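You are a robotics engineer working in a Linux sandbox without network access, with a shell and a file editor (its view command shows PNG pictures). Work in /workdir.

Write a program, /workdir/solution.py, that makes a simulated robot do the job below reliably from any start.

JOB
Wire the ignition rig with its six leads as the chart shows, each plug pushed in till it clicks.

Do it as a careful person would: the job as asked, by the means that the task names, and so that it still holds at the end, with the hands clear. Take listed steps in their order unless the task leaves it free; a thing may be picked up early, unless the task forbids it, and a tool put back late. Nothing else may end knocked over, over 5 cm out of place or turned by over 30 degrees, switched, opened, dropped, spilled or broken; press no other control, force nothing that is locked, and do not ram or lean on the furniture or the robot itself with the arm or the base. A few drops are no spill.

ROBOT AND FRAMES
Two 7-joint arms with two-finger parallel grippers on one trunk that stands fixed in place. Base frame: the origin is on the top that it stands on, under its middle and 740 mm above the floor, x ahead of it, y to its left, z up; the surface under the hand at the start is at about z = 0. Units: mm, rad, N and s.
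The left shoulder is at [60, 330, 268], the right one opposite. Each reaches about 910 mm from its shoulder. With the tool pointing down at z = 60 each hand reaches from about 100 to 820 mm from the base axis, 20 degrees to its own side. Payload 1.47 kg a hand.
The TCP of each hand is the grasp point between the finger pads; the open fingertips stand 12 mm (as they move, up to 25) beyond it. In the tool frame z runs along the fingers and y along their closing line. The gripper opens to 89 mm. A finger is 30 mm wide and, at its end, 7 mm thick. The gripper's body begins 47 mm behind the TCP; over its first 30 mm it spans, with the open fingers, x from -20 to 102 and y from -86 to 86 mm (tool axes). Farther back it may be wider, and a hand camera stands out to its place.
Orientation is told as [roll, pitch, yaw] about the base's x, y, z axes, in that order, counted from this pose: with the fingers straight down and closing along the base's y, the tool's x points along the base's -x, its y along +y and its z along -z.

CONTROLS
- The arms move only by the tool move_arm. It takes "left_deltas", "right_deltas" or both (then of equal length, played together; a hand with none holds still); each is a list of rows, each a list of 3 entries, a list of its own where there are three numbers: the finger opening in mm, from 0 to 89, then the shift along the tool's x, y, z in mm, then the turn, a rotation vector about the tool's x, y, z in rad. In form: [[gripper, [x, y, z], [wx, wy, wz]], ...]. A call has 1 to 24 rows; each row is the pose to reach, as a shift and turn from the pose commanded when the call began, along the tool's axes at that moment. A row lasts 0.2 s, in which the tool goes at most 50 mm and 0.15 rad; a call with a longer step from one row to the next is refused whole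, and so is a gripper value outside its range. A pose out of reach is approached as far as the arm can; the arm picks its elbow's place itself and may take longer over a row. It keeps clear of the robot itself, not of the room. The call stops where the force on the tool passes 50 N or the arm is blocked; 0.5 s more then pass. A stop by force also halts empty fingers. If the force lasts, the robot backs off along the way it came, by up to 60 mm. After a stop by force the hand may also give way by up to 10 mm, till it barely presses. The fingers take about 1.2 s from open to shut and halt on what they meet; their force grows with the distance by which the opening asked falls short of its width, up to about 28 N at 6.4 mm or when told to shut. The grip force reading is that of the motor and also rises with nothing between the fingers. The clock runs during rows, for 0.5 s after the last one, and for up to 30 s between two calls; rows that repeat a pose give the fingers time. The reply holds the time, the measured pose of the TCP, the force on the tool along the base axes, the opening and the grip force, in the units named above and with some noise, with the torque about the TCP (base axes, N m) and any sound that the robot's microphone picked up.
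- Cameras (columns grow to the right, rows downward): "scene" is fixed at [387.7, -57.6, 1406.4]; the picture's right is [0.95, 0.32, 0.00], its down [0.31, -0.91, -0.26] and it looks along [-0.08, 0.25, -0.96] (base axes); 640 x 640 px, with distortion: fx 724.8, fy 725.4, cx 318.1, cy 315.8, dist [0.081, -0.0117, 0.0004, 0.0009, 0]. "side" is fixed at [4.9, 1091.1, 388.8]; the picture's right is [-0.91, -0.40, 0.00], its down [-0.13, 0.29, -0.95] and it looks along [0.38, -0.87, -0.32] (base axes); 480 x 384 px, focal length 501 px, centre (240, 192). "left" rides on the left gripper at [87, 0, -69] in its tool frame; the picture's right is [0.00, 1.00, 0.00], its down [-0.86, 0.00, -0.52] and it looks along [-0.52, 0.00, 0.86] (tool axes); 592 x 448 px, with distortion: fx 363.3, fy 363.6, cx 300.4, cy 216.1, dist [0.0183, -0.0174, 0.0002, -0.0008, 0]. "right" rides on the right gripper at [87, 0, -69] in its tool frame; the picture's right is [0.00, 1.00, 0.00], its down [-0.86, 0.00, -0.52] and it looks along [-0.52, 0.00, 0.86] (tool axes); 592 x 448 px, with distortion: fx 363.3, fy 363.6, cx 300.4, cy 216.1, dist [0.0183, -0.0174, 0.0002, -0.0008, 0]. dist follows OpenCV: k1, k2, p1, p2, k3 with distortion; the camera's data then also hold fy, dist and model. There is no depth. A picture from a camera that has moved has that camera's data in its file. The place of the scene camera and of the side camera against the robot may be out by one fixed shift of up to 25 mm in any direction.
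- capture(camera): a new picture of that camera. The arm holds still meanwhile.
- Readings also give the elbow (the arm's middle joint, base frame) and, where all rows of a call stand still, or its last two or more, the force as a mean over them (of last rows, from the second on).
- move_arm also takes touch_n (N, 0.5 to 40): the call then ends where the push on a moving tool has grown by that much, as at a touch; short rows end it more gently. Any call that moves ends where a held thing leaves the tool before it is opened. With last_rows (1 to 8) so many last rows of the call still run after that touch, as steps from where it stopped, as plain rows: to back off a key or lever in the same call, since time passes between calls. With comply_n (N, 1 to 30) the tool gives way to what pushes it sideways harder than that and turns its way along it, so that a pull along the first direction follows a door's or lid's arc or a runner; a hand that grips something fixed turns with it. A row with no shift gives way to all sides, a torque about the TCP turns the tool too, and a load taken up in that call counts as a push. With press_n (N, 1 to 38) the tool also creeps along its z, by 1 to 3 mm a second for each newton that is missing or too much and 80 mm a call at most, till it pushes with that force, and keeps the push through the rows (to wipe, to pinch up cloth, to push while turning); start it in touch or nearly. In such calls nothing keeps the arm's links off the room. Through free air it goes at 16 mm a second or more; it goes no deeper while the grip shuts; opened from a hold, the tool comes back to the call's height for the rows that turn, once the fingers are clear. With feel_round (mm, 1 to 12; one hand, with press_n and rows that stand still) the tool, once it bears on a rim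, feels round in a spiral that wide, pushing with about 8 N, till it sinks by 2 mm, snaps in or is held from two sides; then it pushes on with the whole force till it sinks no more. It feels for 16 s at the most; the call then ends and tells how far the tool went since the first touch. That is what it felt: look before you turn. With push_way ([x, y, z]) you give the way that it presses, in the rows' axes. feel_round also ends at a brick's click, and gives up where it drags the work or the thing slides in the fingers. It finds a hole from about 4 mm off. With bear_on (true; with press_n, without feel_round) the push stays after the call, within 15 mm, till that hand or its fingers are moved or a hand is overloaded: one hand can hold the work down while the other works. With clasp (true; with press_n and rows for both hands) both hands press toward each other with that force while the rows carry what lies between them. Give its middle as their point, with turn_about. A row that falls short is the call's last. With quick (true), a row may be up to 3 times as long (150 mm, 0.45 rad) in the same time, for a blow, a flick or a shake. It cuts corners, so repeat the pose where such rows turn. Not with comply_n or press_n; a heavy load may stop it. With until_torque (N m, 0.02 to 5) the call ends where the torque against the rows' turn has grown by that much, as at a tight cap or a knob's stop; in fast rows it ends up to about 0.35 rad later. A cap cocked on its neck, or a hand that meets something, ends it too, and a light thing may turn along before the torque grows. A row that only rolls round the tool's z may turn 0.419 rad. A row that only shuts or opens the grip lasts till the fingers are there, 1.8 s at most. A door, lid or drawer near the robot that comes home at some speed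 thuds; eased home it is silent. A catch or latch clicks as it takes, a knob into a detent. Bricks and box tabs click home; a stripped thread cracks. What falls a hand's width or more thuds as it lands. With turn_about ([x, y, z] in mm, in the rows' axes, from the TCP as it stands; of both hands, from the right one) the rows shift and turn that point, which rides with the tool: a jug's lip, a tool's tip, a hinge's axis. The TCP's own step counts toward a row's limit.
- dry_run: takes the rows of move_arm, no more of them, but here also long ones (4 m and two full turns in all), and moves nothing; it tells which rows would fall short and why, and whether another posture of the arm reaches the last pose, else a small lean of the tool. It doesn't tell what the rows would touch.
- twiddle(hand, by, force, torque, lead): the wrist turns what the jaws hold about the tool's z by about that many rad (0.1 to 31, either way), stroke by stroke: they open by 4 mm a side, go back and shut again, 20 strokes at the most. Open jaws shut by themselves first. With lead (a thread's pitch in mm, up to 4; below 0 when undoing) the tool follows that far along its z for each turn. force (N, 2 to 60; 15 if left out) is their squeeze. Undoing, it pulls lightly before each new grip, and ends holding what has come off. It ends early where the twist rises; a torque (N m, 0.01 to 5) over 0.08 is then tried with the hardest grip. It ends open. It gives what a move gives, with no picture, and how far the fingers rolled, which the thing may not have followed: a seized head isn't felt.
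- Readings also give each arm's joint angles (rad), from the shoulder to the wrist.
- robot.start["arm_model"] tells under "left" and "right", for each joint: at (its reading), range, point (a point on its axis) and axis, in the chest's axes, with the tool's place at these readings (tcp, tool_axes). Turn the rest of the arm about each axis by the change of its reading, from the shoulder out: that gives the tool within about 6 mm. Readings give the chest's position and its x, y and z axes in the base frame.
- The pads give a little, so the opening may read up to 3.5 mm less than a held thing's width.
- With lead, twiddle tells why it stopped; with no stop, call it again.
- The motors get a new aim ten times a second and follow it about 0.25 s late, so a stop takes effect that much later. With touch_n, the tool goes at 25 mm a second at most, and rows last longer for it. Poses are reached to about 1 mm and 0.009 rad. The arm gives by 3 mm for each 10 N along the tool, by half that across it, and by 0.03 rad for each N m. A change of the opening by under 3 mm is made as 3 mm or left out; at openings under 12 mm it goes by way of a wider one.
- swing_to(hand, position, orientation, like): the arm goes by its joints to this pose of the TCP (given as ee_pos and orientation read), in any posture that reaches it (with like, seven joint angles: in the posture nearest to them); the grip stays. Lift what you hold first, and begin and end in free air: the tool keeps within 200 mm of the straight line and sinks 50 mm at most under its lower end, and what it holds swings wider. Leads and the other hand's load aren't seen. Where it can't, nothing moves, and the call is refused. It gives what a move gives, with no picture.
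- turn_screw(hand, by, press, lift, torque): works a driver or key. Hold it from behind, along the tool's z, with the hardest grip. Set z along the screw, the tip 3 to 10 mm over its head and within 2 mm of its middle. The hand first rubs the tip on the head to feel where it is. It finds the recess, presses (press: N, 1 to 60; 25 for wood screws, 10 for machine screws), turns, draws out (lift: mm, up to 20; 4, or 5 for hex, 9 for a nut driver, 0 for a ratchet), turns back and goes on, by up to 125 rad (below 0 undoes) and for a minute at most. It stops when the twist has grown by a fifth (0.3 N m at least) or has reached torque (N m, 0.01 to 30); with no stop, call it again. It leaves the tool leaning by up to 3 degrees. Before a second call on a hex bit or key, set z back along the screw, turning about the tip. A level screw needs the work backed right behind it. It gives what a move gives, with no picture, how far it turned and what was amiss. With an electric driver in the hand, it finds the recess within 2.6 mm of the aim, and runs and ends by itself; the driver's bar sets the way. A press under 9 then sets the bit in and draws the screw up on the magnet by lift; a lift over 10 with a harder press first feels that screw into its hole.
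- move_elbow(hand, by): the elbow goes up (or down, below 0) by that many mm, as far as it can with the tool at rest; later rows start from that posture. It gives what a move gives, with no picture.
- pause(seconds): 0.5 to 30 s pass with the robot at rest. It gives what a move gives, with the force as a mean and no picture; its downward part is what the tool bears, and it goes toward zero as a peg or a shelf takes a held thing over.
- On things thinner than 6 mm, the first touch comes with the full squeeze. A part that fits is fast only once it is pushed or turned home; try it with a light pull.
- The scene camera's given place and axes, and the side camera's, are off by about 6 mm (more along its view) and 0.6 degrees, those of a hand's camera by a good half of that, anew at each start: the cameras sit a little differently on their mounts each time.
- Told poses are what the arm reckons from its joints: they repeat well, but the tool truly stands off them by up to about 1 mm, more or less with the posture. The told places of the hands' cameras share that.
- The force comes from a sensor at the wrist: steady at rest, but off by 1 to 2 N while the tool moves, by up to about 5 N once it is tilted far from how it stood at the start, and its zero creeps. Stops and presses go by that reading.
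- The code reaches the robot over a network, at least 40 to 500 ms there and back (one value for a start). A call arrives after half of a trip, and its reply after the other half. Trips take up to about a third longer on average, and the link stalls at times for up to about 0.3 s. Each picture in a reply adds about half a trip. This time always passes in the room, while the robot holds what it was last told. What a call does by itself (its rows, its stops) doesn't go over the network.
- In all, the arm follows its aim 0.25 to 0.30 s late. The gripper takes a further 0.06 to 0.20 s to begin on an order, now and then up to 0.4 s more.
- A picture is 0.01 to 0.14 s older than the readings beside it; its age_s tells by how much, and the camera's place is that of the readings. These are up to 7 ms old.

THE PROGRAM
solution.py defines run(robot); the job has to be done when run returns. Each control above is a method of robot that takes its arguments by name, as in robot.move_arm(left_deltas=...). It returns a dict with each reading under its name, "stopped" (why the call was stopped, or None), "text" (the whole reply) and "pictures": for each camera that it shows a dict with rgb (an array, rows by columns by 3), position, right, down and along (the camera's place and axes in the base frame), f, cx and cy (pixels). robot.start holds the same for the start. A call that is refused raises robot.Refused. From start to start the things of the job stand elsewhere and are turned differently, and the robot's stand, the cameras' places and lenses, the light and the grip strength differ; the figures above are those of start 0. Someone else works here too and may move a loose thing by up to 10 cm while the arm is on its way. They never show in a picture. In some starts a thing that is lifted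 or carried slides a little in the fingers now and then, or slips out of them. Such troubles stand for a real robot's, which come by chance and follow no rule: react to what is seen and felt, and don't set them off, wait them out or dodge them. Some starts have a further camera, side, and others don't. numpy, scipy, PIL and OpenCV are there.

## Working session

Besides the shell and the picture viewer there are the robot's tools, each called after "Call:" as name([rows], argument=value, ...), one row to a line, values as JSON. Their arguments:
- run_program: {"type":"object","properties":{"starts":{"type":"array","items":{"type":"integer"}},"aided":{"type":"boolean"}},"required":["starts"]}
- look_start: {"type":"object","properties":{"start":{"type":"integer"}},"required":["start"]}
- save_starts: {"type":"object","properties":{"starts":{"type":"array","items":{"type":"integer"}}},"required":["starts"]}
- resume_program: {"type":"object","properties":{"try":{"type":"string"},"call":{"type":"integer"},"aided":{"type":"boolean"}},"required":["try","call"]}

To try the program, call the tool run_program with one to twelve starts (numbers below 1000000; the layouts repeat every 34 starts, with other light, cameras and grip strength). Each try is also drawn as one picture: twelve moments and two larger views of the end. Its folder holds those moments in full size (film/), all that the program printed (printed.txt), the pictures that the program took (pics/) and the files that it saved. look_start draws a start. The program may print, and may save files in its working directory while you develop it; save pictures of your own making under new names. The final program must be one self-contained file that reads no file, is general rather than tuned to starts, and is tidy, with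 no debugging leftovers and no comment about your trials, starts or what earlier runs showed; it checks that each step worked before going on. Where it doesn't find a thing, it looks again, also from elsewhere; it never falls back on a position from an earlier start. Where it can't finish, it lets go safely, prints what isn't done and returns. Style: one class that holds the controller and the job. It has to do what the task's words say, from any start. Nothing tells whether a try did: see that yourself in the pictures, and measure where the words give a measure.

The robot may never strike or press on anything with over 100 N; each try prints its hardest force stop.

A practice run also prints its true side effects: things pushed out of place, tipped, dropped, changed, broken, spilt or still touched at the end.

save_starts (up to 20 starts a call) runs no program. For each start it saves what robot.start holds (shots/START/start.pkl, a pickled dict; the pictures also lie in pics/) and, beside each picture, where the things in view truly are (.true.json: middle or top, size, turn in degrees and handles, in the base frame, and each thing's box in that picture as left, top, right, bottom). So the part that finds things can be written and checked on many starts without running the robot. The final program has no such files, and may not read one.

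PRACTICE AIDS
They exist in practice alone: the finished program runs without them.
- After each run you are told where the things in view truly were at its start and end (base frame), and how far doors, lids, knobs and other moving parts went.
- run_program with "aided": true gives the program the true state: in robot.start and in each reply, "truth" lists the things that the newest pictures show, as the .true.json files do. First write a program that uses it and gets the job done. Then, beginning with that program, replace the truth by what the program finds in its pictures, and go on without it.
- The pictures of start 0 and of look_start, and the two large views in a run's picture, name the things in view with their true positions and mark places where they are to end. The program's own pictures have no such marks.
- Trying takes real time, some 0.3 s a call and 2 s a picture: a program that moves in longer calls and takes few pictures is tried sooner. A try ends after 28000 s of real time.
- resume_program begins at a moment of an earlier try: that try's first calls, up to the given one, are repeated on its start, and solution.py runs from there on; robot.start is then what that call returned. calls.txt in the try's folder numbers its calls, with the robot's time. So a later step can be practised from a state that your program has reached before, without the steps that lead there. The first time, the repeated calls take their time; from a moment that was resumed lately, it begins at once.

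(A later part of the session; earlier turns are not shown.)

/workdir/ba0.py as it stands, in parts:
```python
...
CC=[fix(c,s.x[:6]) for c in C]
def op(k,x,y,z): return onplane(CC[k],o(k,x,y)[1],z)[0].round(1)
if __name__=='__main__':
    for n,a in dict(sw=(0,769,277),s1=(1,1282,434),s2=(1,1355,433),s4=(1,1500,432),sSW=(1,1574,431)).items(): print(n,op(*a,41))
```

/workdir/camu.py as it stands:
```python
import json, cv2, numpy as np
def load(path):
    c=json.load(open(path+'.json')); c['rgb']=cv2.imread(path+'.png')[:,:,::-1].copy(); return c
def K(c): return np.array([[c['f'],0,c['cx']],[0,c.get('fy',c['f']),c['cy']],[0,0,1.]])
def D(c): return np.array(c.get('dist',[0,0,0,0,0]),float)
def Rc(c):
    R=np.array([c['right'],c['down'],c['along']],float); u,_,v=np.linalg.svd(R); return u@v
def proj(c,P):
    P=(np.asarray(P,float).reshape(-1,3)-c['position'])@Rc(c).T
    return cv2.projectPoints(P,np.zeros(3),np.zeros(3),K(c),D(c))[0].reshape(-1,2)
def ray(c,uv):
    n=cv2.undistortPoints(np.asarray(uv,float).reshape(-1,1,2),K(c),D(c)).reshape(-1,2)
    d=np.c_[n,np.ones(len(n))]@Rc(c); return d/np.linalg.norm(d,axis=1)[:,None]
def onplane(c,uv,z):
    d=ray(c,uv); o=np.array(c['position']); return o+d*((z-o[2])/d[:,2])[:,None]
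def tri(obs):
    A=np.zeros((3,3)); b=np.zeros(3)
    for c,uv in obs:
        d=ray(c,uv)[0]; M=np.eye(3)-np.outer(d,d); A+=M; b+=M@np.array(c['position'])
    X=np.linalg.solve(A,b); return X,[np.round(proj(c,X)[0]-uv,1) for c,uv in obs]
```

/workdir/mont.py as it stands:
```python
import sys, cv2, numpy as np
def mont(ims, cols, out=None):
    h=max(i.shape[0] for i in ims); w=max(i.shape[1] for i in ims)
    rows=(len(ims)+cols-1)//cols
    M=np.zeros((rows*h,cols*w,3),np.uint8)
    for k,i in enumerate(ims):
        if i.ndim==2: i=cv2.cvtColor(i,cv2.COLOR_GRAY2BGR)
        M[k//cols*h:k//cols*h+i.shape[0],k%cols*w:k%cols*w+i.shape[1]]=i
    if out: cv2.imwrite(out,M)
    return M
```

Call:
run_program(starts=[5,16,31,10], aided=true)

```text
start 5: the program ran to its end; ended at 46 s after 30 calls; force stops 1, the hardest at 50 N; side effects: none; picture: runs/006_start5/film.png
truly, at the start (base frame, mm): spark lead middle [653.0, 426.0, 2.0]; orange plug middle [591.0, 337.0, 7.0], turned -135.0 degrees; orange plug middle [629.0, 320.0, 7.0], turned -115.0 degrees; spark lead middle [766.0, 304.0, 2.0]; orange plug middle [664.0, 265.0, 7.0], turned -170.0 degrees; orange plug middle [686.0, 229.0, 7.0], turned -149.0 degrees; spark lead middle [159.0, -180.0, 4.0]; orange plug middle [188.0, -72.0, 7.0], turned -26.0 degrees; orange plug middle [226.0, -95.0, 7.0], turned -118.0 degrees; spark lead middle [201.0, -179.0, 2.0]; orange plug middle [275.0, -98.0, 7.0], turned -160.0 degrees; orange plug middle [299.0, -132.0, 7.0], turned -151.0 degrees; red lead middle [492.0, 476.0, 2.0]; red plug middle [400.0, 421.0, 7.0], turned 177.0 degrees; red plug middle [429.0, 390.0, 7.0], turned -141.0 degrees; blue lead middle [112.0, 62.0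, 2.0]
truly, at the end (base frame, mm): spark lead middle [653.0, 426.0, 2.0]; orange plug middle [591.0, 337.0, 7.0], turned -135.0 degrees; orange plug middle [629.0, 320.0, 7.0], turned -115.0 degrees; spark lead middle [766.0, 304.0, 2.0]; orange plug middle [664.0, 265.0, 7.0], turned -170.0 degrees; orange plug middle [686.0, 229.0, 7.0], turned -149.0 degrees; spark lead middle [159.0, -180.0, 4.0]; orange plug middle [188.0, -72.0, 7.0], turned -26.0 degrees; orange plug middle [226.0, -95.0, 7.0], turned -118.0 degrees; spark lead middle [201.0, -179.0, 2.0]; orange plug middle [275.0, -98.0, 7.0], turned -160.0 degrees; orange plug middle [299.0, -132.0, 7.0], turned -151.0 degrees; red lead middle [492.0, 476.0, 2.0]; red plug middle [400.0, 421.0, 7.0], turned 177.0 degrees; red plug middle [429.0, 390.0, 7.0], turned -141.0 degrees; blue lead middle [112.0, 62.0, 2.0]

  at [339.1 272.9 222.3] err [ 0.2  0.1 -0.4] [-0.    0.   -0.08] F [0.3, -0.1, -0.4] T [0.02, 0.03, 0.0] w 88.9 0.0 q [0.236, -0.665, 0.037, 2.641, -0.084, 1.157, 1.496]
## capture real 1.6 t None stop None ['left']
## move_arm real 3.3 t 21.0 stop None []
  at [328.8 606.3 252.5] err [ 0.1  0.6 -0.2] [-0.12  0.11 -0.07] F [0.1, -0.1, -0.3] T [0.01, 0.02, 0.0] w 88.9 0.1 q [-0.124, -0.417, -0.559, 2.327, -0.328, 1.138, 1.082]
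## capture real 1.6 t None stop None ['left']
## move_arm real 2.4 t 23.5 stop None []
  at [365.4 589.4 252.3] err [ 0.5 -0.  -0.4] [ 0.01  0.16 -0.07] F [-0.2, 0.0, -0.2] T [-0.01, -0.04, 0.0] w 88.9 0.1 q [0.105, -0.436, -0.712, 2.309, -0.333, 1.094, 0.269]
## capture real 2.1 t None stop None ['left']
## move_arm real 2.8 t 26.1 stop None []
  at [373.7 546.3 252.2] err [ 0.1 -0.2 -0.5] [0.14 0.08 0.21] F [0.2, 0.0, -0.2] T [0.0, 0.03, 0.0] w 88.9 0.1 q [0.347, -0.578, -0.841, 2.33, -0.387, 1.168, -0.574]
## capture real 1.4 t None stop None ['left']
## swing_to real 3.5 t 29.5 stop None []
  at [420.0, 249.5, 330.3] [0.002, -0.403, 0.0] [0.85, -0.766, -0.417, 2.45, -0.538, 1.093, -2.477]
## capture real 3.5 t None stop None ['left']
## swing_to real 5.1 t 33.5 stop None []
  at [224.8, 616.4, 330.1] [0.002, 0.0, -2.139] [-0.901, -0.508, -0.113, 2.22, -0.054, 1.428, 0.01]
## swing_to real 4.7 t 37.7 stop None []
  at [375.5, -49.0, 252.9] [0.002, 0.096, 2.94] [0.703, -0.215, 0.059, 2.21, -0.077, 1.094, 0.998]
## move_arm real 1.9 t 38.6 stop None []
  at [375.6 -49.1 252.8] err [ 0.8 -0.   0.1] [-0.07  0.25 -0.1 ] F [0.3, -0.5, -0.1] T [0.08, 0.03, 0.01] w 88.9 0.1 q [0.703, -0.213, 0.059, 2.21, -0.077, 1.094, 0.997]
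## capture real 1.7 t None stop None ['right']
## move_arm real 2.8 t 41.3 stop None []
  at [362.3  -7.4 252.7] err [ 0.5 -0.2  0. ] [ 0.   -0.24 -0.1 ] F [-0.1, -0.4, -0.2] T [0.06, -0.02, 0.0] w 88.9 0.0 q [0.813, -0.183, 0.007, 2.192, -0.005, 1.03, 0.024]
## capture real 1.7 t None stop None ['right']
## move_arm real 3.1 t 43.7 stop None []
  at [323.8   4.8 252.5] err [-0.3 -0.5 -0.2] [ 0.09 -0.22  0.01] F [0.3, -0.3, -0.1] T [0.05, 0.03, -0.01] w 88.9 0.0 q [0.995, -0.216, -0.117, 2.217, 0.052, 1.068, -0.845]
## capture real 2.4 t None stop None ['right']
## move_arm real 2.8 t 46.0 stop None []
  at [298.8 120.2 191.2] err [-0.1  0.2  0. ] [-0.26 -0.04  0.27] F [0.0, -0.2, 0.1] T [0.0, -0.02, 0.02] w 88.9 0.1 q [1.3, -0.068, -0.099, 2.517, 0.881, -0.007, -0.89]
## capture real 2.1 t None stop None ['right']

start 16: the program ran to its end; ended at 45 s after 30 calls; force stops 1, the hardest at 50 N; side effects: none; picture: runs/006_start16/film.png
truly, at the start (base frame, mm): spark lead middle [162.0, 112.0, 2.0]; orange plug middle [237.0, 34.0, 7.0], turned -23.0 degrees; orange plug middle [261.0, 67.0, 7.0], turned -13.0 degrees; spark lead middle [204.0, 180.0, 2.0]; orange plug middle [282.0, 104.0, 7.0], turned -55.0 degrees; orange plug middle [305.0, 139.0, 7.0], turned -34.0 degrees; spark lead middle [720.0, -372.0, 4.0]; orange plug middle [610.0, -360.0, 7.0], turned -102.0 degrees; orange plug middle [625.0, -320.0, 7.0], turned -107.0 degrees; spark lead middle [749.0, -372.0, 4.0]; orange plug middle [713.0, -269.0, 7.0], turned -83.0 degrees; orange plug middle [754.0, -263.0, 7.0], turned -83.0 degrees; red lead middle [72.0, 95.0, 2.0]; red plug middle [145.0, 12.0, 7.0], turned -121.0 degrees; red plug middle [160.0,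 45.0, 7.0], turned 27.0 degrees; blue lead middle [603.0, -526.0, 2.0]
truly, at the end (base frame, mm): spark lead middle [162.0, 112.0, 2.0]; orange plug middle [237.0, 34.0, 7.0], turned -23.0 degrees; orange plug middle [261.0, 67.0, 7.0], turned -13.0 degrees; spark lead middle [204.0, 180.0, 2.0]; orange plug middle [282.0, 104.0, 7.0], turned -55.0 degrees; orange plug middle [305.0, 139.0, 7.0], turned -34.0 degrees; spark lead middle [720.0, -372.0, 4.0]; orange plug middle [610.0, -360.0, 7.0], turned -102.0 degrees; orange plug middle [625.0, -320.0, 7.0], turned -107.0 degrees; spark lead middle [749.0, -372.0, 4.0]; orange plug middle [713.0, -269.0, 7.0], turned -83.0 degrees; orange plug middle [754.0, -263.0, 7.0], turned -83.0 degrees; red lead middle [72.0, 95.0, 2.0]; red plug middle [145.0, 12.0, 7.0], turned -121.0 degrees; red plug middle [160.0, 45.0, 7.0], turned 27.0 degrees; blue lead middle [603.0, -526.0, 2.0]
2.5] err [-0.1 -0.2 -0.2] [ 0.19 -0.17  0.1 ] F [0.1, 0.1, 0.3] T [-0.01, 0.01, -0.01] w 88.9 0.0 q [0.241, -0.672, 0.03, 2.644, -0.086, 1.157, 1.497]
## capture real 1.7 t None stop None ['right']
## move_arm real 2.7 t 20.4 stop None []
  at [ 328.5 -607.   252.7] err [-0.2 -1.3  0. ] [ 0.06 -0.   -0.26] F [-0.4, 0.3, 0.3] T [-0.03, -0.06, 0.01] w 88.9 0.0 q [-0.12, -0.421, -0.564, 2.327, -0.332, 1.138, 1.089]
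## capture real 2.3 t None stop None ['right']
## move_arm real 2.1 t 22.8 stop None []
  at [ 365.4 -589.7  252.6] err [ 0.5 -0.3 -0.1] [0.28 0.07 0.15] F [0.0, 0.4, 0.3] T [-0.05, 0.0, 0.0] w 88.9 0.1 q [0.115, -0.44, -0.724, 2.307, -0.333, 1.096, 0.267]
## capture real 1.4 t None stop None ['right']
## move_arm real 2.2 t 25.4 stop None []
  at [ 373.5 -546.6  251.9] err [-0.1 -0.1 -0.8] [-0.13  0.02 -0.09] F [0.1, -0.3, 0.0] T [0.06, 0.02, 0.0] w 88.9 0.0 q [0.354, -0.583, -0.848, 2.332, -0.394, 1.169, -0.572]
## capture real 1.4 t None stop None ['right']
## swing_to real 3.8 t 28.6 stop None []
  at [420.1, -249.7, 330.2] [-0.003, -0.398, 0.005] [0.852, -0.764, -0.419, 2.447, -0.534, 1.096, -2.484]
## capture real 3.1 t None stop None ['right']
## swing_to real 5.1 t 32.5 stop None []
  at [224.8, -616.0, 330.2] [-0.001, 0.0, 2.143] [-0.902, -0.51, -0.112, 2.22, -0.052, 1.428, 0.005]
## swing_to real 4.2 t 36.5 stop None []
  at [374.4, 48.6, 252.8] [-0.004, 0.103, -2.942] [0.731, -0.216, 0.038, 2.213, -0.089, 1.091, 1.007]
## move_arm real 1.8 t 37.3 stop None []
  at [374.5  48.8 252.7] err [-0.3 -0.3  0. ] [ 0.26 -0.12 -0.  ] F [0.0, -0.5, 0.1] T [0.07, 0.0, 0.02] w 88.9 0.0 q [0.731, -0.216, 0.038, 2.213, -0.089, 1.091, 1.005]
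## capture real 1.5 t None stop None ['left']
## move_arm real 2.6 t 39.9 stop None []
  at [362.1   7.  252.7] err [ 0.3 -0.2  0. ] [ 0.2  -0.2  -0.12] F [-0.2, 0.0, 0.1] T [-0.02, -0.03, 0.01] w 88.9 0.1 q [0.838, -0.182, -0.016, 2.19, -0.01, 1.033, 0.026]
## capture real 1.8 t None stop None ['left']
## move_arm real 2.8 t 42.2 stop None []
  at [324.3  -5.7 252.4] err [ 0.2 -0.4 -0.3] [ 0.04 -0.12 -0.08] F [0.0, 0.3, 0.4] T [-0.03, -0.01, 0.0] w 88.9 0.1 q [0.998, -0.209, -0.119, 2.21, 0.054, 1.072, -0.846]
## capture real 2.4 t None stop None ['left']
## move_arm real 2.3 t 44.4 stop None []
  at [ 299.1 -120.   191.2] err [ 0.2 -0.   0. ] [ 0.13  0.14 -0.16] F [-0.1, -0.4, 0.2] T [0.05, -0.02, 0.0] w 88.9 0.0 q [1.307, -0.066, -0.108, 2.513, 0.899, -0.003, -0.908]
## capture real 1.7 t None stop None ['left']

start 31: the program ran to its end; ended at 49 s after 30 calls; force stops 0; side effects: none; picture: runs/006_start31/film.png
truly, at the start (base frame, mm): spark lead middle [347.0, 628.0, 2.0]; orange plug middle [329.0, 520.0, 7.0], turned -110.0 degrees; orange plug middle [371.0, 521.0, 7.0], turned -89.0 degrees; spark lead middle [412.0, 619.0, 2.0]; orange plug middle [405.0, 510.0, 7.0], turned -104.0 degrees; orange plug middle [447.0, 515.0, 7.0], turned -84.0 degrees; spark lead middle [265.0, -119.0, 2.0]; orange plug middle [294.0, -14.0, 7.0], turned -125.0 degrees; orange plug middle [332.0, -33.0, 7.0], turned -119.0 degrees; spark lead middle [475.0, -69.0, 2.0]; orange plug middle [519.0, 31.0, 7.0], turned -150.0 degrees; orange plug middle [553.0, 7.0, 7.0], turned -122.0 degrees; red lead middle [211.0, 615.0, 2.0]; red plug middle [189.0, 511.0, 7.0], turned -136.0 degrees; red plug middle [231.0, 510.0, 7.0], turned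 -94.0 degrees; blue lead middle [195.0, -132.0, 3.0]
truly, at the end (base frame, mm): spark lead middle [347.0, 628.0, 2.0]; orange plug middle [329.0, 520.0, 7.0], turned -110.0 degrees; orange plug middle [371.0, 521.0, 7.0], turned -89.0 degrees; spark lead middle [412.0, 619.0, 2.0]; orange plug middle [405.0, 510.0, 7.0], turned -104.0 degrees; orange plug middle [447.0, 515.0, 7.0], turned -84.0 degrees; spark lead middle [265.0, -119.0, 2.0]; orange plug middle [294.0, -14.0, 7.0], turned -125.0 degrees; orange plug middle [332.0, -33.0, 7.0], turned -119.0 degrees; spark lead middle [475.0, -69.0, 2.0]; orange plug middle [519.0, 31.0, 7.0], turned -150.0 degrees; orange plug middle [553.0, 7.0, 7.0], turned -122.0 degrees; red lead middle [211.0, 615.0, 2.0]; red plug middle [189.0, 511.0, 7.0], turned -136.0 degrees; red plug middle [231.0, 510.0, 7.0], turned -94.0 degrees; blue lead middle [195.0, -132.0, 3.0]
 []
  at [338.9 273.1 222.9] err [0.  0.3 0.2] [ 0.08  0.21 -0.06] F [0.4, 0.3, 0.0] T [-0.05, 0.07, 0.01] w 88.8 0.0 q [0.239, -0.663, 0.031, 2.637, -0.086, 1.162, 1.496]
## capture real 2.5 t None stop None ['left']
## move_arm real 2.8 t 23.4 stop None []
  at [328.7 605.7 252.9] err [0.  0.  0.2] [-0.23  0.11 -0.18] F [0.2, 0.2, 0.1] T [-0.04, 0.02, 0.01] w 88.8 0.0 q [-0.119, -0.421, -0.562, 2.327, -0.33, 1.141, 1.082]
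## capture real 1.5 t None stop None ['left']
## move_arm real 2.8 t 26.1 stop None []
  at [364.7 589.4 252.7] err [-0.2 -0.   0. ] [0.12 0.03 0.22] F [0.4, 0.3, 0.2] T [-0.05, 0.06, 0.0] w 88.8 0.1 q [0.108, -0.443, -0.714, 2.313, -0.339, 1.093, 0.278]
## capture real 2.3 t None stop None ['left']
## move_arm real 2.2 t 29.1 stop None []
  at [374.1 546.6 252.3] err [ 0.5  0.1 -0.4] [ 0.13  0.02 -0.19] F [0.4, 0.3, 0.0] T [-0.03, 0.05, -0.01] w 88.8 0.2 q [0.354, -0.581, -0.848, 2.33, -0.393, 1.168, -0.578]
## capture real 1.8 t None stop None ['left']
## swing_to real 3.6 t 32.6 stop None []
  at [420.0, 249.7, 330.4] [0.003, -0.4, 0.002] [0.846, -0.763, -0.414, 2.449, -0.531, 1.094, -2.48]
## capture real 3.6 t None stop None ['left']
## swing_to real 5.1 t 36.8 stop None []
  at [224.5, 616.0, 329.7] [0.0, 0.003, -2.143] [-0.895, -0.513, -0.117, 2.225, -0.058, 1.424, 0.01]
## swing_to real 3.9 t 40.0 stop None []
  at [374.4, -48.6, 252.7] [0.002, 0.098, 2.941] [0.75, -0.216, 0.017, 2.213, -0.087, 1.093, 1.005]
## move_arm real 2.0 t 40.9 stop None []
  at [374.7 -49.1 252.5] err [-0.1 -0.  -0.2] [ 0.02  0.11 -0.03] F [0.0, 0.5, 0.2] T [-0.07, 0.01, 0.0] w 88.8 0.1 q [0.749, -0.216, 0.017, 2.213, -0.086, 1.091, 1.005]
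## capture real 1.6 t None stop None ['right']
## move_arm real 3.1 t 43.8 stop None []
  at [361.9  -7.4 252.8] err [ 0.1 -0.2  0.1] [-0.    0.    0.15] F [0.3, -0.2, 0.4] T [0.03, 0.05, 0.01] w 88.8 0.2 q [0.855, -0.182, -0.033, 2.19, -0.009, 1.035, 0.023]
## capture real 1.9 t None stop None ['right']
## move_arm real 2.5 t 46.5 stop None []
  at [323.9   5.3 252.8] err [-0.2  0.   0.1] [-0.35  0.01 -0.08] F [-0.1, -0.3, 0.0] T [0.04, -0.01, 0.01] w 88.8 0.1 q [0.951, -0.208, -0.077, 2.204, 0.061, 1.08, -0.85]
## capture real 2.6 t None stop None ['right']
## move_arm real 2.2 t 48.9 stop None []
  at [298.8 119.6 191.4] err [-0.1 -0.4  0.2] [-0.19 -0.02 -0.15] F [-0.1, 0.0, 0.4] T [-0.03, 0.01, -0.02] w 88.8 0.0 q [1.246, -0.068, -0.045, 2.517, 0.892, -0.007, -0.894]
## capture real 1.9 t None stop None ['right']

start 10: the program ran to its end; ended at 52 s after 30 calls; force stops 0; side effects: none; picture: runs/006_start10/film.png
truly, at the start (base frame, mm): spark lead middle [724.0, 387.0, 2.0]; orange plug middle [626.0, 350.0, 7.0], turned 167.0 degrees; orange plug middle [641.0, 311.0, 7.0], turned -149.0 degrees; spark lead middle [801.0, 360.0, 5.0]; orange plug middle [722.0, 289.0, 7.0], turned 112.0 degrees; orange plug middle [744.0, 273.0, 7.0], turned -117.0 degrees; spark lead middle [98.0, -53.0, 2.0]; orange plug middle [169.0, 30.0, 7.0], turned -166.0 degrees; orange plug middle [195.0, -3.0, 7.0], turned -139.0 degrees; spark lead middle [214.0, -212.0, 2.0]; orange plug middle [296.0, -140.0, 7.0], turned -175.0 degrees; orange plug middle [317.0, -176.0, 7.0], turned -147.0 degrees; red lead middle [633.0, 445.0, 2.0]; red plug middle [542.0, 389.0, 7.0], turned 177.0 degrees; red plug middle [571.0, 358.0, 7.0], turned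 -141.0 degrees; blue lead middle [36.0, 93.0, 2.0]
truly, at the end (base frame, mm): spark lead middle [724.0, 387.0, 2.0]; orange plug middle [626.0, 350.0, 7.0], turned 167.0 degrees; orange plug middle [641.0, 311.0, 7.0], turned -149.0 degrees; spark lead middle [801.0, 360.0, 5.0]; orange plug middle [722.0, 289.0, 7.0], turned 112.0 degrees; orange plug middle [744.0, 273.0, 7.0], turned -117.0 degrees; spark lead middle [98.0, -53.0, 2.0]; orange plug middle [169.0, 30.0, 7.0], turned -166.0 degrees; orange plug middle [195.0, -3.0, 7.0], turned -139.0 degrees; spark lead middle [214.0, -212.0, 2.0]; orange plug middle [296.0, -140.0, 7.0], turned -175.0 degrees; orange plug middle [317.0, -176.0, 7.0], turned -147.0 degrees; red lead middle [633.0, 445.0, 2.0]; red plug middle [542.0, 389.0, 7.0], turned 177.0 degrees; red plug middle [571.0, 358.0, 7.0], turned -141.0 degrees; blue lead middle [36.0, 93.0, 2.0]
at [339.  273.1 222.6] err [ 0.1  0.3 -0.1] [ 0.01 -0.13  0.31] F [0.2, 0.0, 0.1] T [0.0, 0.03, 0.0] w 88.9 0.1 q [0.237, -0.668, 0.035, 2.641, -0.086, 1.157, 1.503]
## capture real 2.5 t None stop None ['left']
## move_arm real 3.5 t 23.3 stop None []
  at [328.6 605.9 252.9] err [-0.1  0.2  0.2] [ 0.   -0.    0.03] F [0.3, 0.0, 0.2] T [0.01, 0.05, 0.01] w 88.9 0.1 q [-0.122, -0.422, -0.559, 2.328, -0.332, 1.138, 1.087]
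## capture real 1.7 t None stop None ['left']
## move_arm real 2.5 t 26.4 stop None []
  at [365.2 589.2 252.2] err [ 0.3 -0.2 -0.5] [ 0.09  0.07 -0.01] F [0.1, 0.1, 0.2] T [-0.02, 0.01, 0.01] w 88.9 0.1 q [0.11, -0.44, -0.716, 2.313, -0.339, 1.094, 0.276]
## capture real 2.4 t None stop None ['left']
## move_arm real 3.0 t 29.5 stop None []
  at [373.9 546.2 252.3] err [ 0.3 -0.3 -0.4] [-0.05 -0.16  0.08] F [0.0, 0.4, 0.3] T [-0.05, 0.01, 0.0] w 88.9 0.0 q [0.351, -0.581, -0.845, 2.332, -0.391, 1.166, -0.574]
## capture real 1.6 t None stop None ['left']
## swing_to real 3.8 t 33.2 stop None []
  at [419.7, 249.9, 329.5] [0.004, -0.4, 0.0] [0.846, -0.764, -0.415, 2.45, -0.532, 1.093, -2.482]
## capture real 3.7 t None stop None ['left']
## swing_to real 5.5 t 37.7 stop None []
  at [224.5, 616.4, 330.4] [0.002, -0.002, -2.14] [-0.897, -0.508, -0.117, 2.218, -0.054, 1.429, 0.009]
## swing_to real 4.2 t 41.9 stop None []
  at [374.5, -48.7, 252.4] [0.004, 0.1, 2.946] [0.702, -0.216, 0.065, 2.213, -0.079, 1.091, 0.995]
## move_arm real 2.0 t 42.9 stop None []
  at [374.7 -48.7 252.6] err [-0.1  0.4 -0.1] [-0.22  0.04  0.23] F [0.1, 0.2, -0.3] T [-0.03, 0.02, -0.01] w 88.9 0.0 q [0.702, -0.216, 0.063, 2.213, -0.079, 1.091, 0.993]
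## capture real 1.9 t None stop None ['right']
## move_arm real 3.0 t 46.0 stop None []
  at [362.2  -7.2 252.6] err [ 0.4  0.  -0.1] [-0.24 -0.08 -0.16] F [-0.1, -0.3, -0.5] T [0.05, -0.02, 0.0] w 88.9 0.1 q [0.869, -0.18, -0.045, 2.189, -0.016, 1.035, 0.033]
## capture real 1.8 t None stop None ['right']
## move_arm real 2.5 t 48.9 stop None []
  at [324.4   5.1 252.3] err [ 0.3 -0.2 -0.4] [ 0.03 -0.23 -0.05] F [0.1, 0.0, -0.3] T [0.0, 0.01, 0.0] w 88.9 0.0 q [0.963, -0.211, -0.089, 2.213, 0.059, 1.07, -0.85]
## capture real 3.1 t None stop None ['right']
## move_arm real 2.6 t 51.6 stop None []
  at [298.2 120.  190.5] err [-0.7  0.  -0.7] [ 0.02 -0.1   0.25] F [-0.3, -0.5, -2.0] T [0.21, -0.12, -0.07] w 88.9 0.0 q [1.286, -0.065, -0.079, 2.51, 0.953, -0.009, -0.955]
## capture real 1.8 t None stop None ['right']
```

```bash
cd /workdir; ls -ld --time-style=full-iso runs/*; grep -c SHORT runs/*/printed.txt
```

```text
drwxr-xr-x 4 agent agent 4096 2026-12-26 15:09:39.134610912 +0000 runs/003_start0
drwxr-xr-x 4 agent agent 4096 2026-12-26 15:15:09.666624853 +0000 runs/004_start0
drwxr-xr-x 4 agent agent 4096 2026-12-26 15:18:12.202632552 +0000 runs/005_start0
drwxr-xr-x 4 agent agent 4096 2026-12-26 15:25:00.326649766 +0000 runs/006_start10
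drwxr-xr-x 4 agent agent 4096 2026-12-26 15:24:52.846649451 +0000 runs/006_start16
drwxr-xr-x 4 agent agent 4096 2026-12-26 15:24:53.270649469 +0000 runs/006_start31
drwxr-xr-x 4 agent agent 4096 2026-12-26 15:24:54.810649534 +0000 runs/006_start5
runs/003_start0/printed.txt:0
runs/004_start0/printed.txt:0
runs/005_start0/printed.txt:0
runs/006_start10/printed.txt:0
runs/006_start16/printed.txt:0
runs/006_start31/printed.txt:0
runs/006_start5/printed.txt:0
```

```bash
cd /workdir; grep -h -A1 "stop [a-z]" runs/006_start5/printed.txt runs/006_start16/printed.txt | cut -c1-330; python3 - <<'E'
from camu import *
from mont import *
ims=[]
for s in range(34):
    c=load(f'shots/{s}/pics/000_scene')
    xs=np.arange(950,-150,-5.); ys=np.arange(850,-850,-5.)
    X,Y=np.meshgrid(xs,ys,indexing='ij'); P=np.c_[X.ravel(),Y.ravel(),np.full(X.size,5)]
    uv=proj(c,P).astype(np.float32).reshape(*X.shape,2)
    o=cv2.remap(c['rgb'][:,:,::-1],uv[...,0],uv[...,1],cv2.INTER_LINEAR).copy()
    for p in [(60,330),(60,-330),(0,0)]: cv2.circle(o,(int((850-p[1])/5),int((950-p[0])/5)),12,(0,0,255),1)
    cv2.putText(o,str(s),(5,20),0,.7,(0,0,255),2); ims.append(o)
mont(ims,5,'v/a.png')
E
```

```text
## swing_to real 3.1 t 2.1 stop stopped (right hand): the force on the tool passed its limit at 50 N (the readings are from after the stop); the commanded pose is now the measured one []
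  at [523.5, -205.1, 348.0] [-0.004, -0.033, -1.072] [0.353, 0.003, -0.073, 1.695, -0.033, 1.44, -1.785]
--
## swing_to real 2.7 t 2.2 stop stopped (left hand): the force on the tool passed its limit at 50 N (the readings are from after the stop); the commanded pose is now the measured one []
  at [508.8, 252.7, 298.8] [0.012, -0.06, 1.312] [0.202, -0.073, -0.002, 1.918, -0.063, 1.306, -1.613]
```

View /workdir/v/a.png

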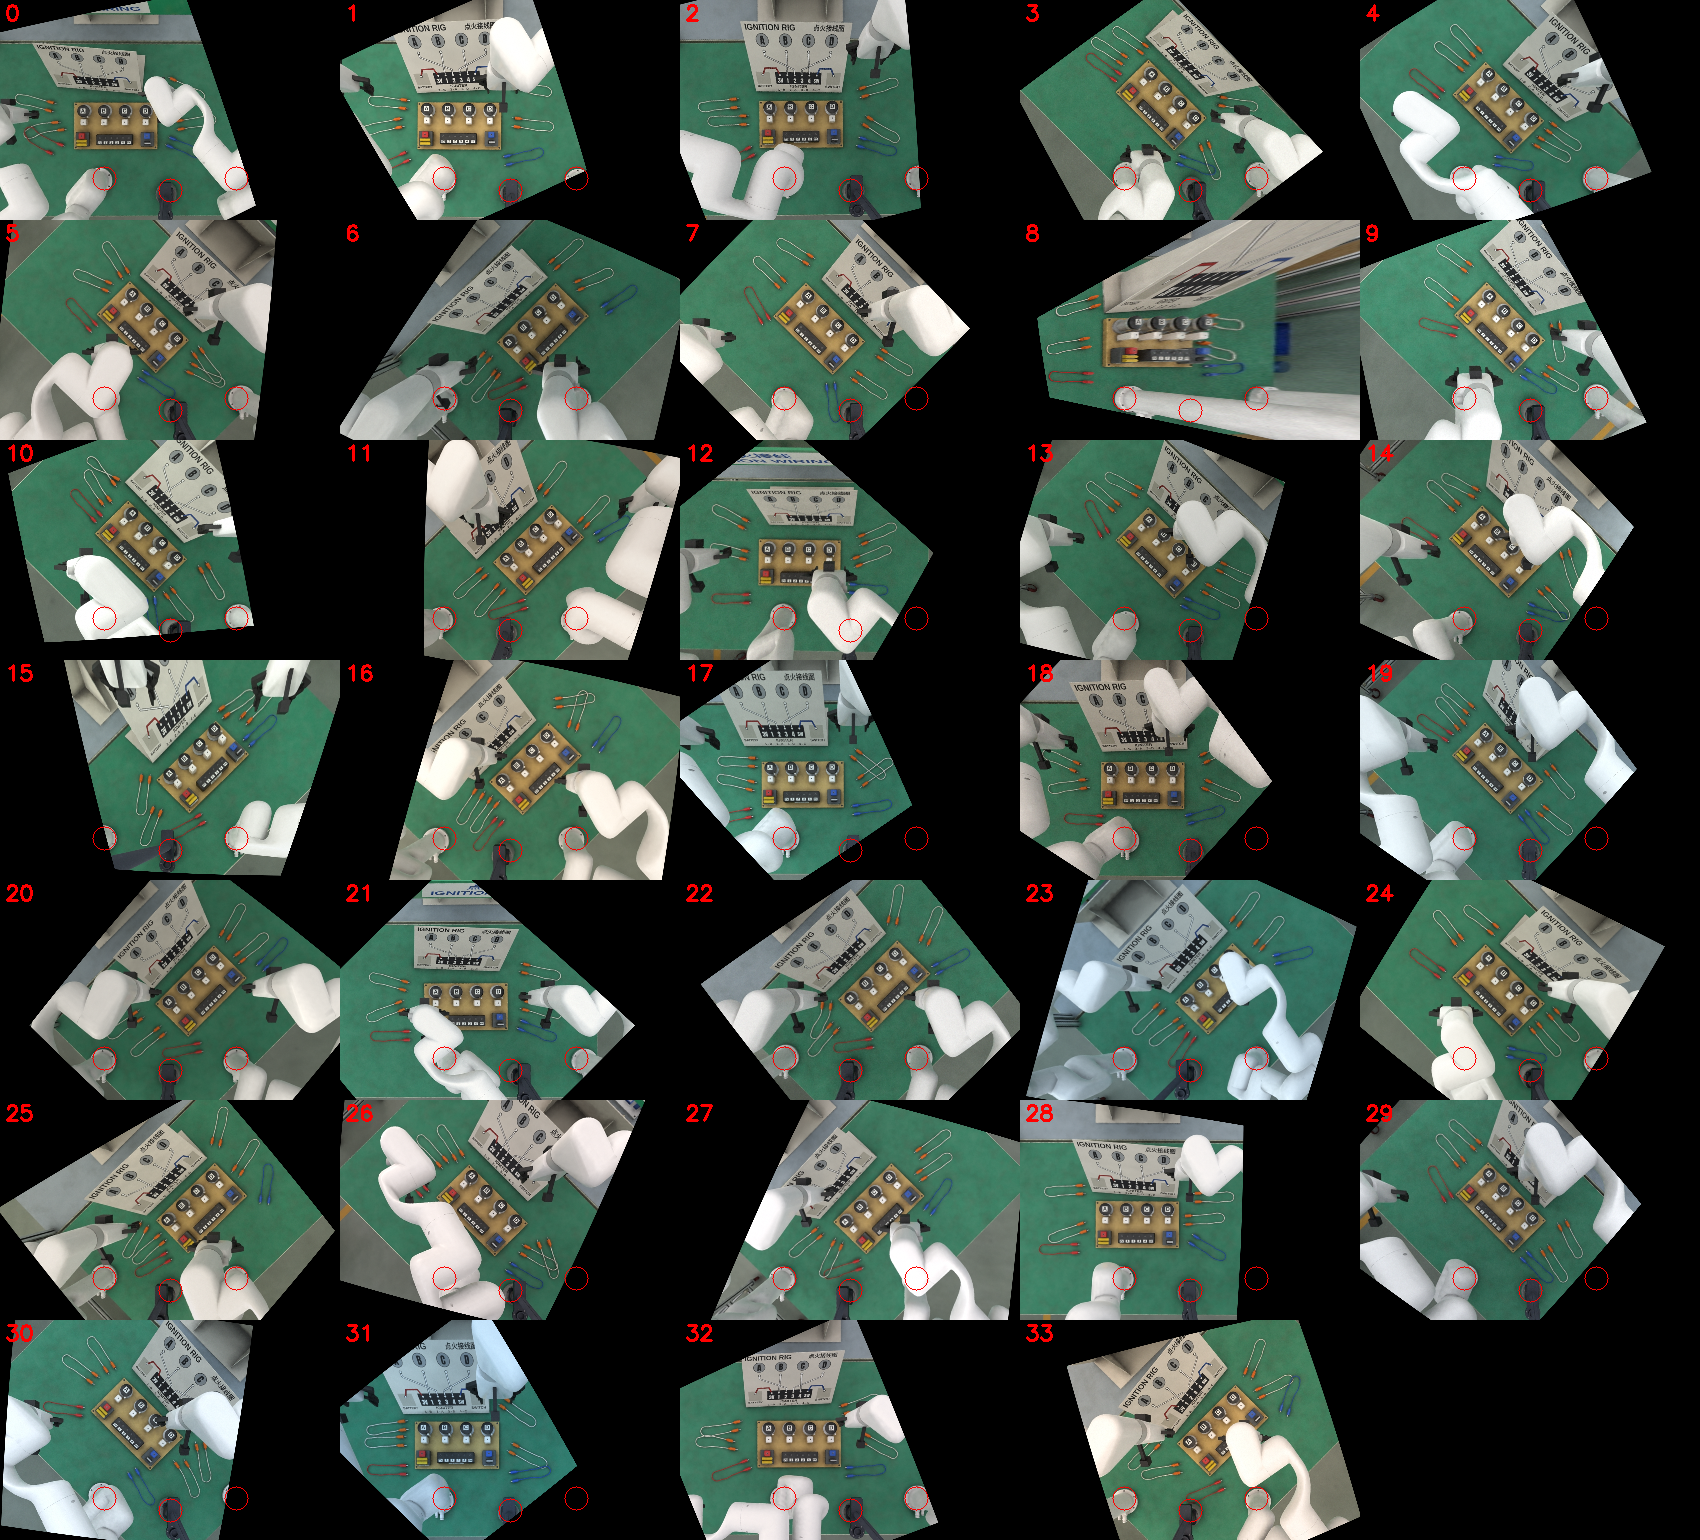

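```bash
cd /workdir; ls runs/006_start5/film; python3 - <<'E'
from camu import *
from mont import *
ims=[]
for s,c in [(5,'side'),(16,'side'),(5,'right'),(16,'left'),(12,'side'),(23,'side')]:
    i=cv2.imread(f'shots/{s}/pics/000_{c}.png'); ims.append(cv2.resize(i,(592,448)))
import glob
for s in (5,16):
    f=sorted(glob.glob(f'runs/006_start{s}/film/*'))[1]; ims.append(cv2.resize(cv2.imread(f),(592,448)))
f=sorted(glob.glob(f'runs/006_start5/pics/*_right.png'))[-1]; ims.append(cv2.imread(f))
mont(ims,3,'v/a.png')
E
```

```text
00_0s.png
01_6s.png
02_6s.png
03_13s.png
04_18s.png
05_23s.png
06_23s.png
07_29s.png
08_38s.png
09_44s.png
10_44s.png
11_46s.png
```

View /workdir/v/a.png

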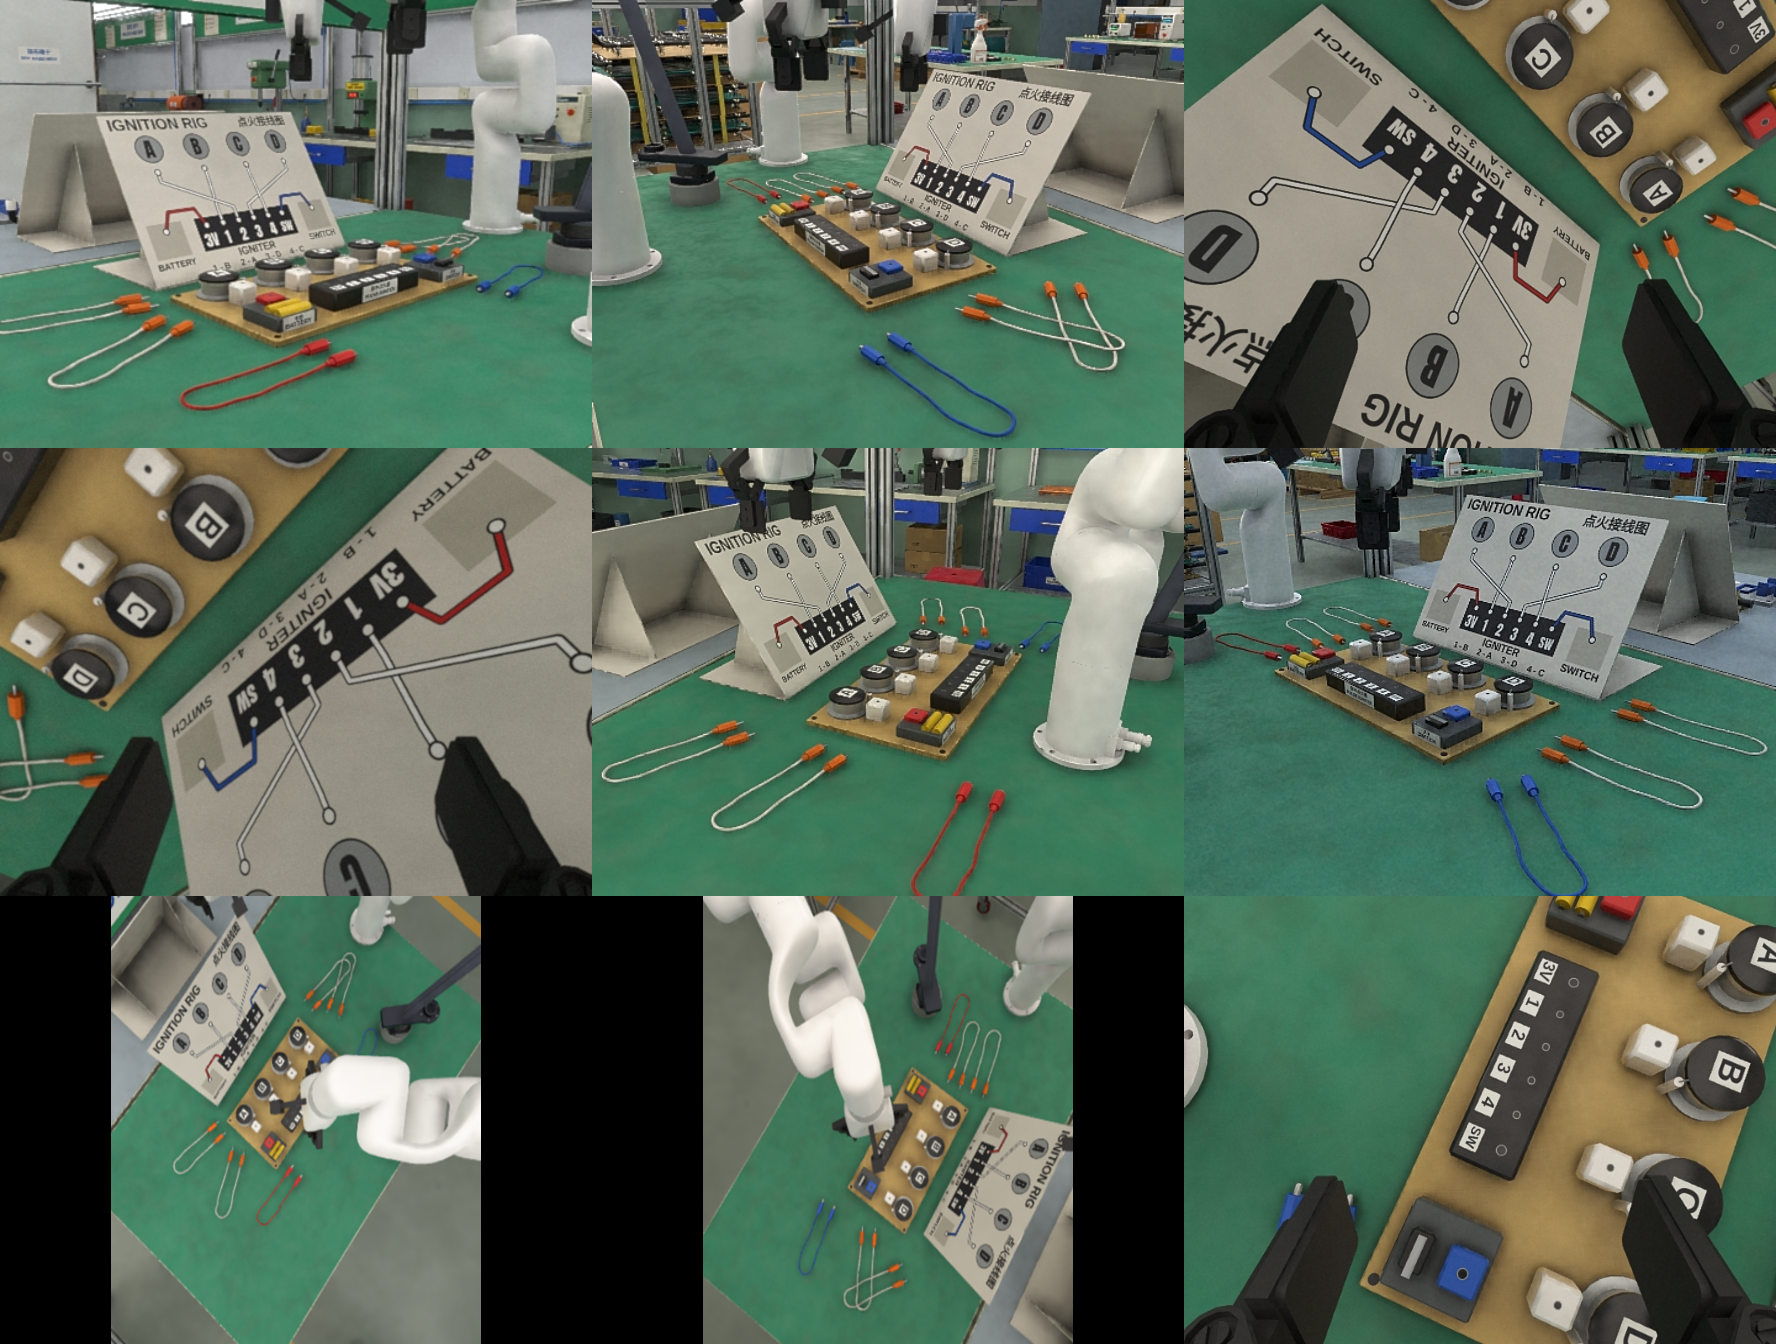

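```bash
cd /workdir; python3 - <<'E'
exec(open('ba0.py').read().split("if __name__")[0].replace("print(","(lambda *a:0)("))
from mont import *
def ortho(c,z,x0,x1,y0,y1,res):
    X,Y=np.meshgrid(np.arange(x1,x0,-res),np.arange(y1,y0,-res),indexing='ij'); P=np.c_[X.ravel()+330.4,Y.ravel()+250.1,np.full(X.size,z)]
    uv=proj(c,P).astype(np.float32).reshape(*X.shape,2)
    o=cv2.remap(c['rgb'][:,:,::-1],uv[...,0],uv[...,1],cv2.INTER_CUBIC).copy()
    for x in range(-120,121,20):
        r=int((x1-x)/res); cv2.line(o,(0,r),(12,r),(255,0,255),1); cv2.putText(o,str(x),(14,r+4),0,.4,(255,0,255))
    for y in range(-200,201,20):
        r=int((y1-y)/res); cv2.line(o,(r,0),(r,12),(255,0,255),1); cv2.putText(o,str(y),(r-12,24),0,.4,(255,0,255))
    return o
mont([ortho(CC[0],40,-125,125,-215,215,1/3)],1,'v/a.png')
E
```

```text
(no output)
```

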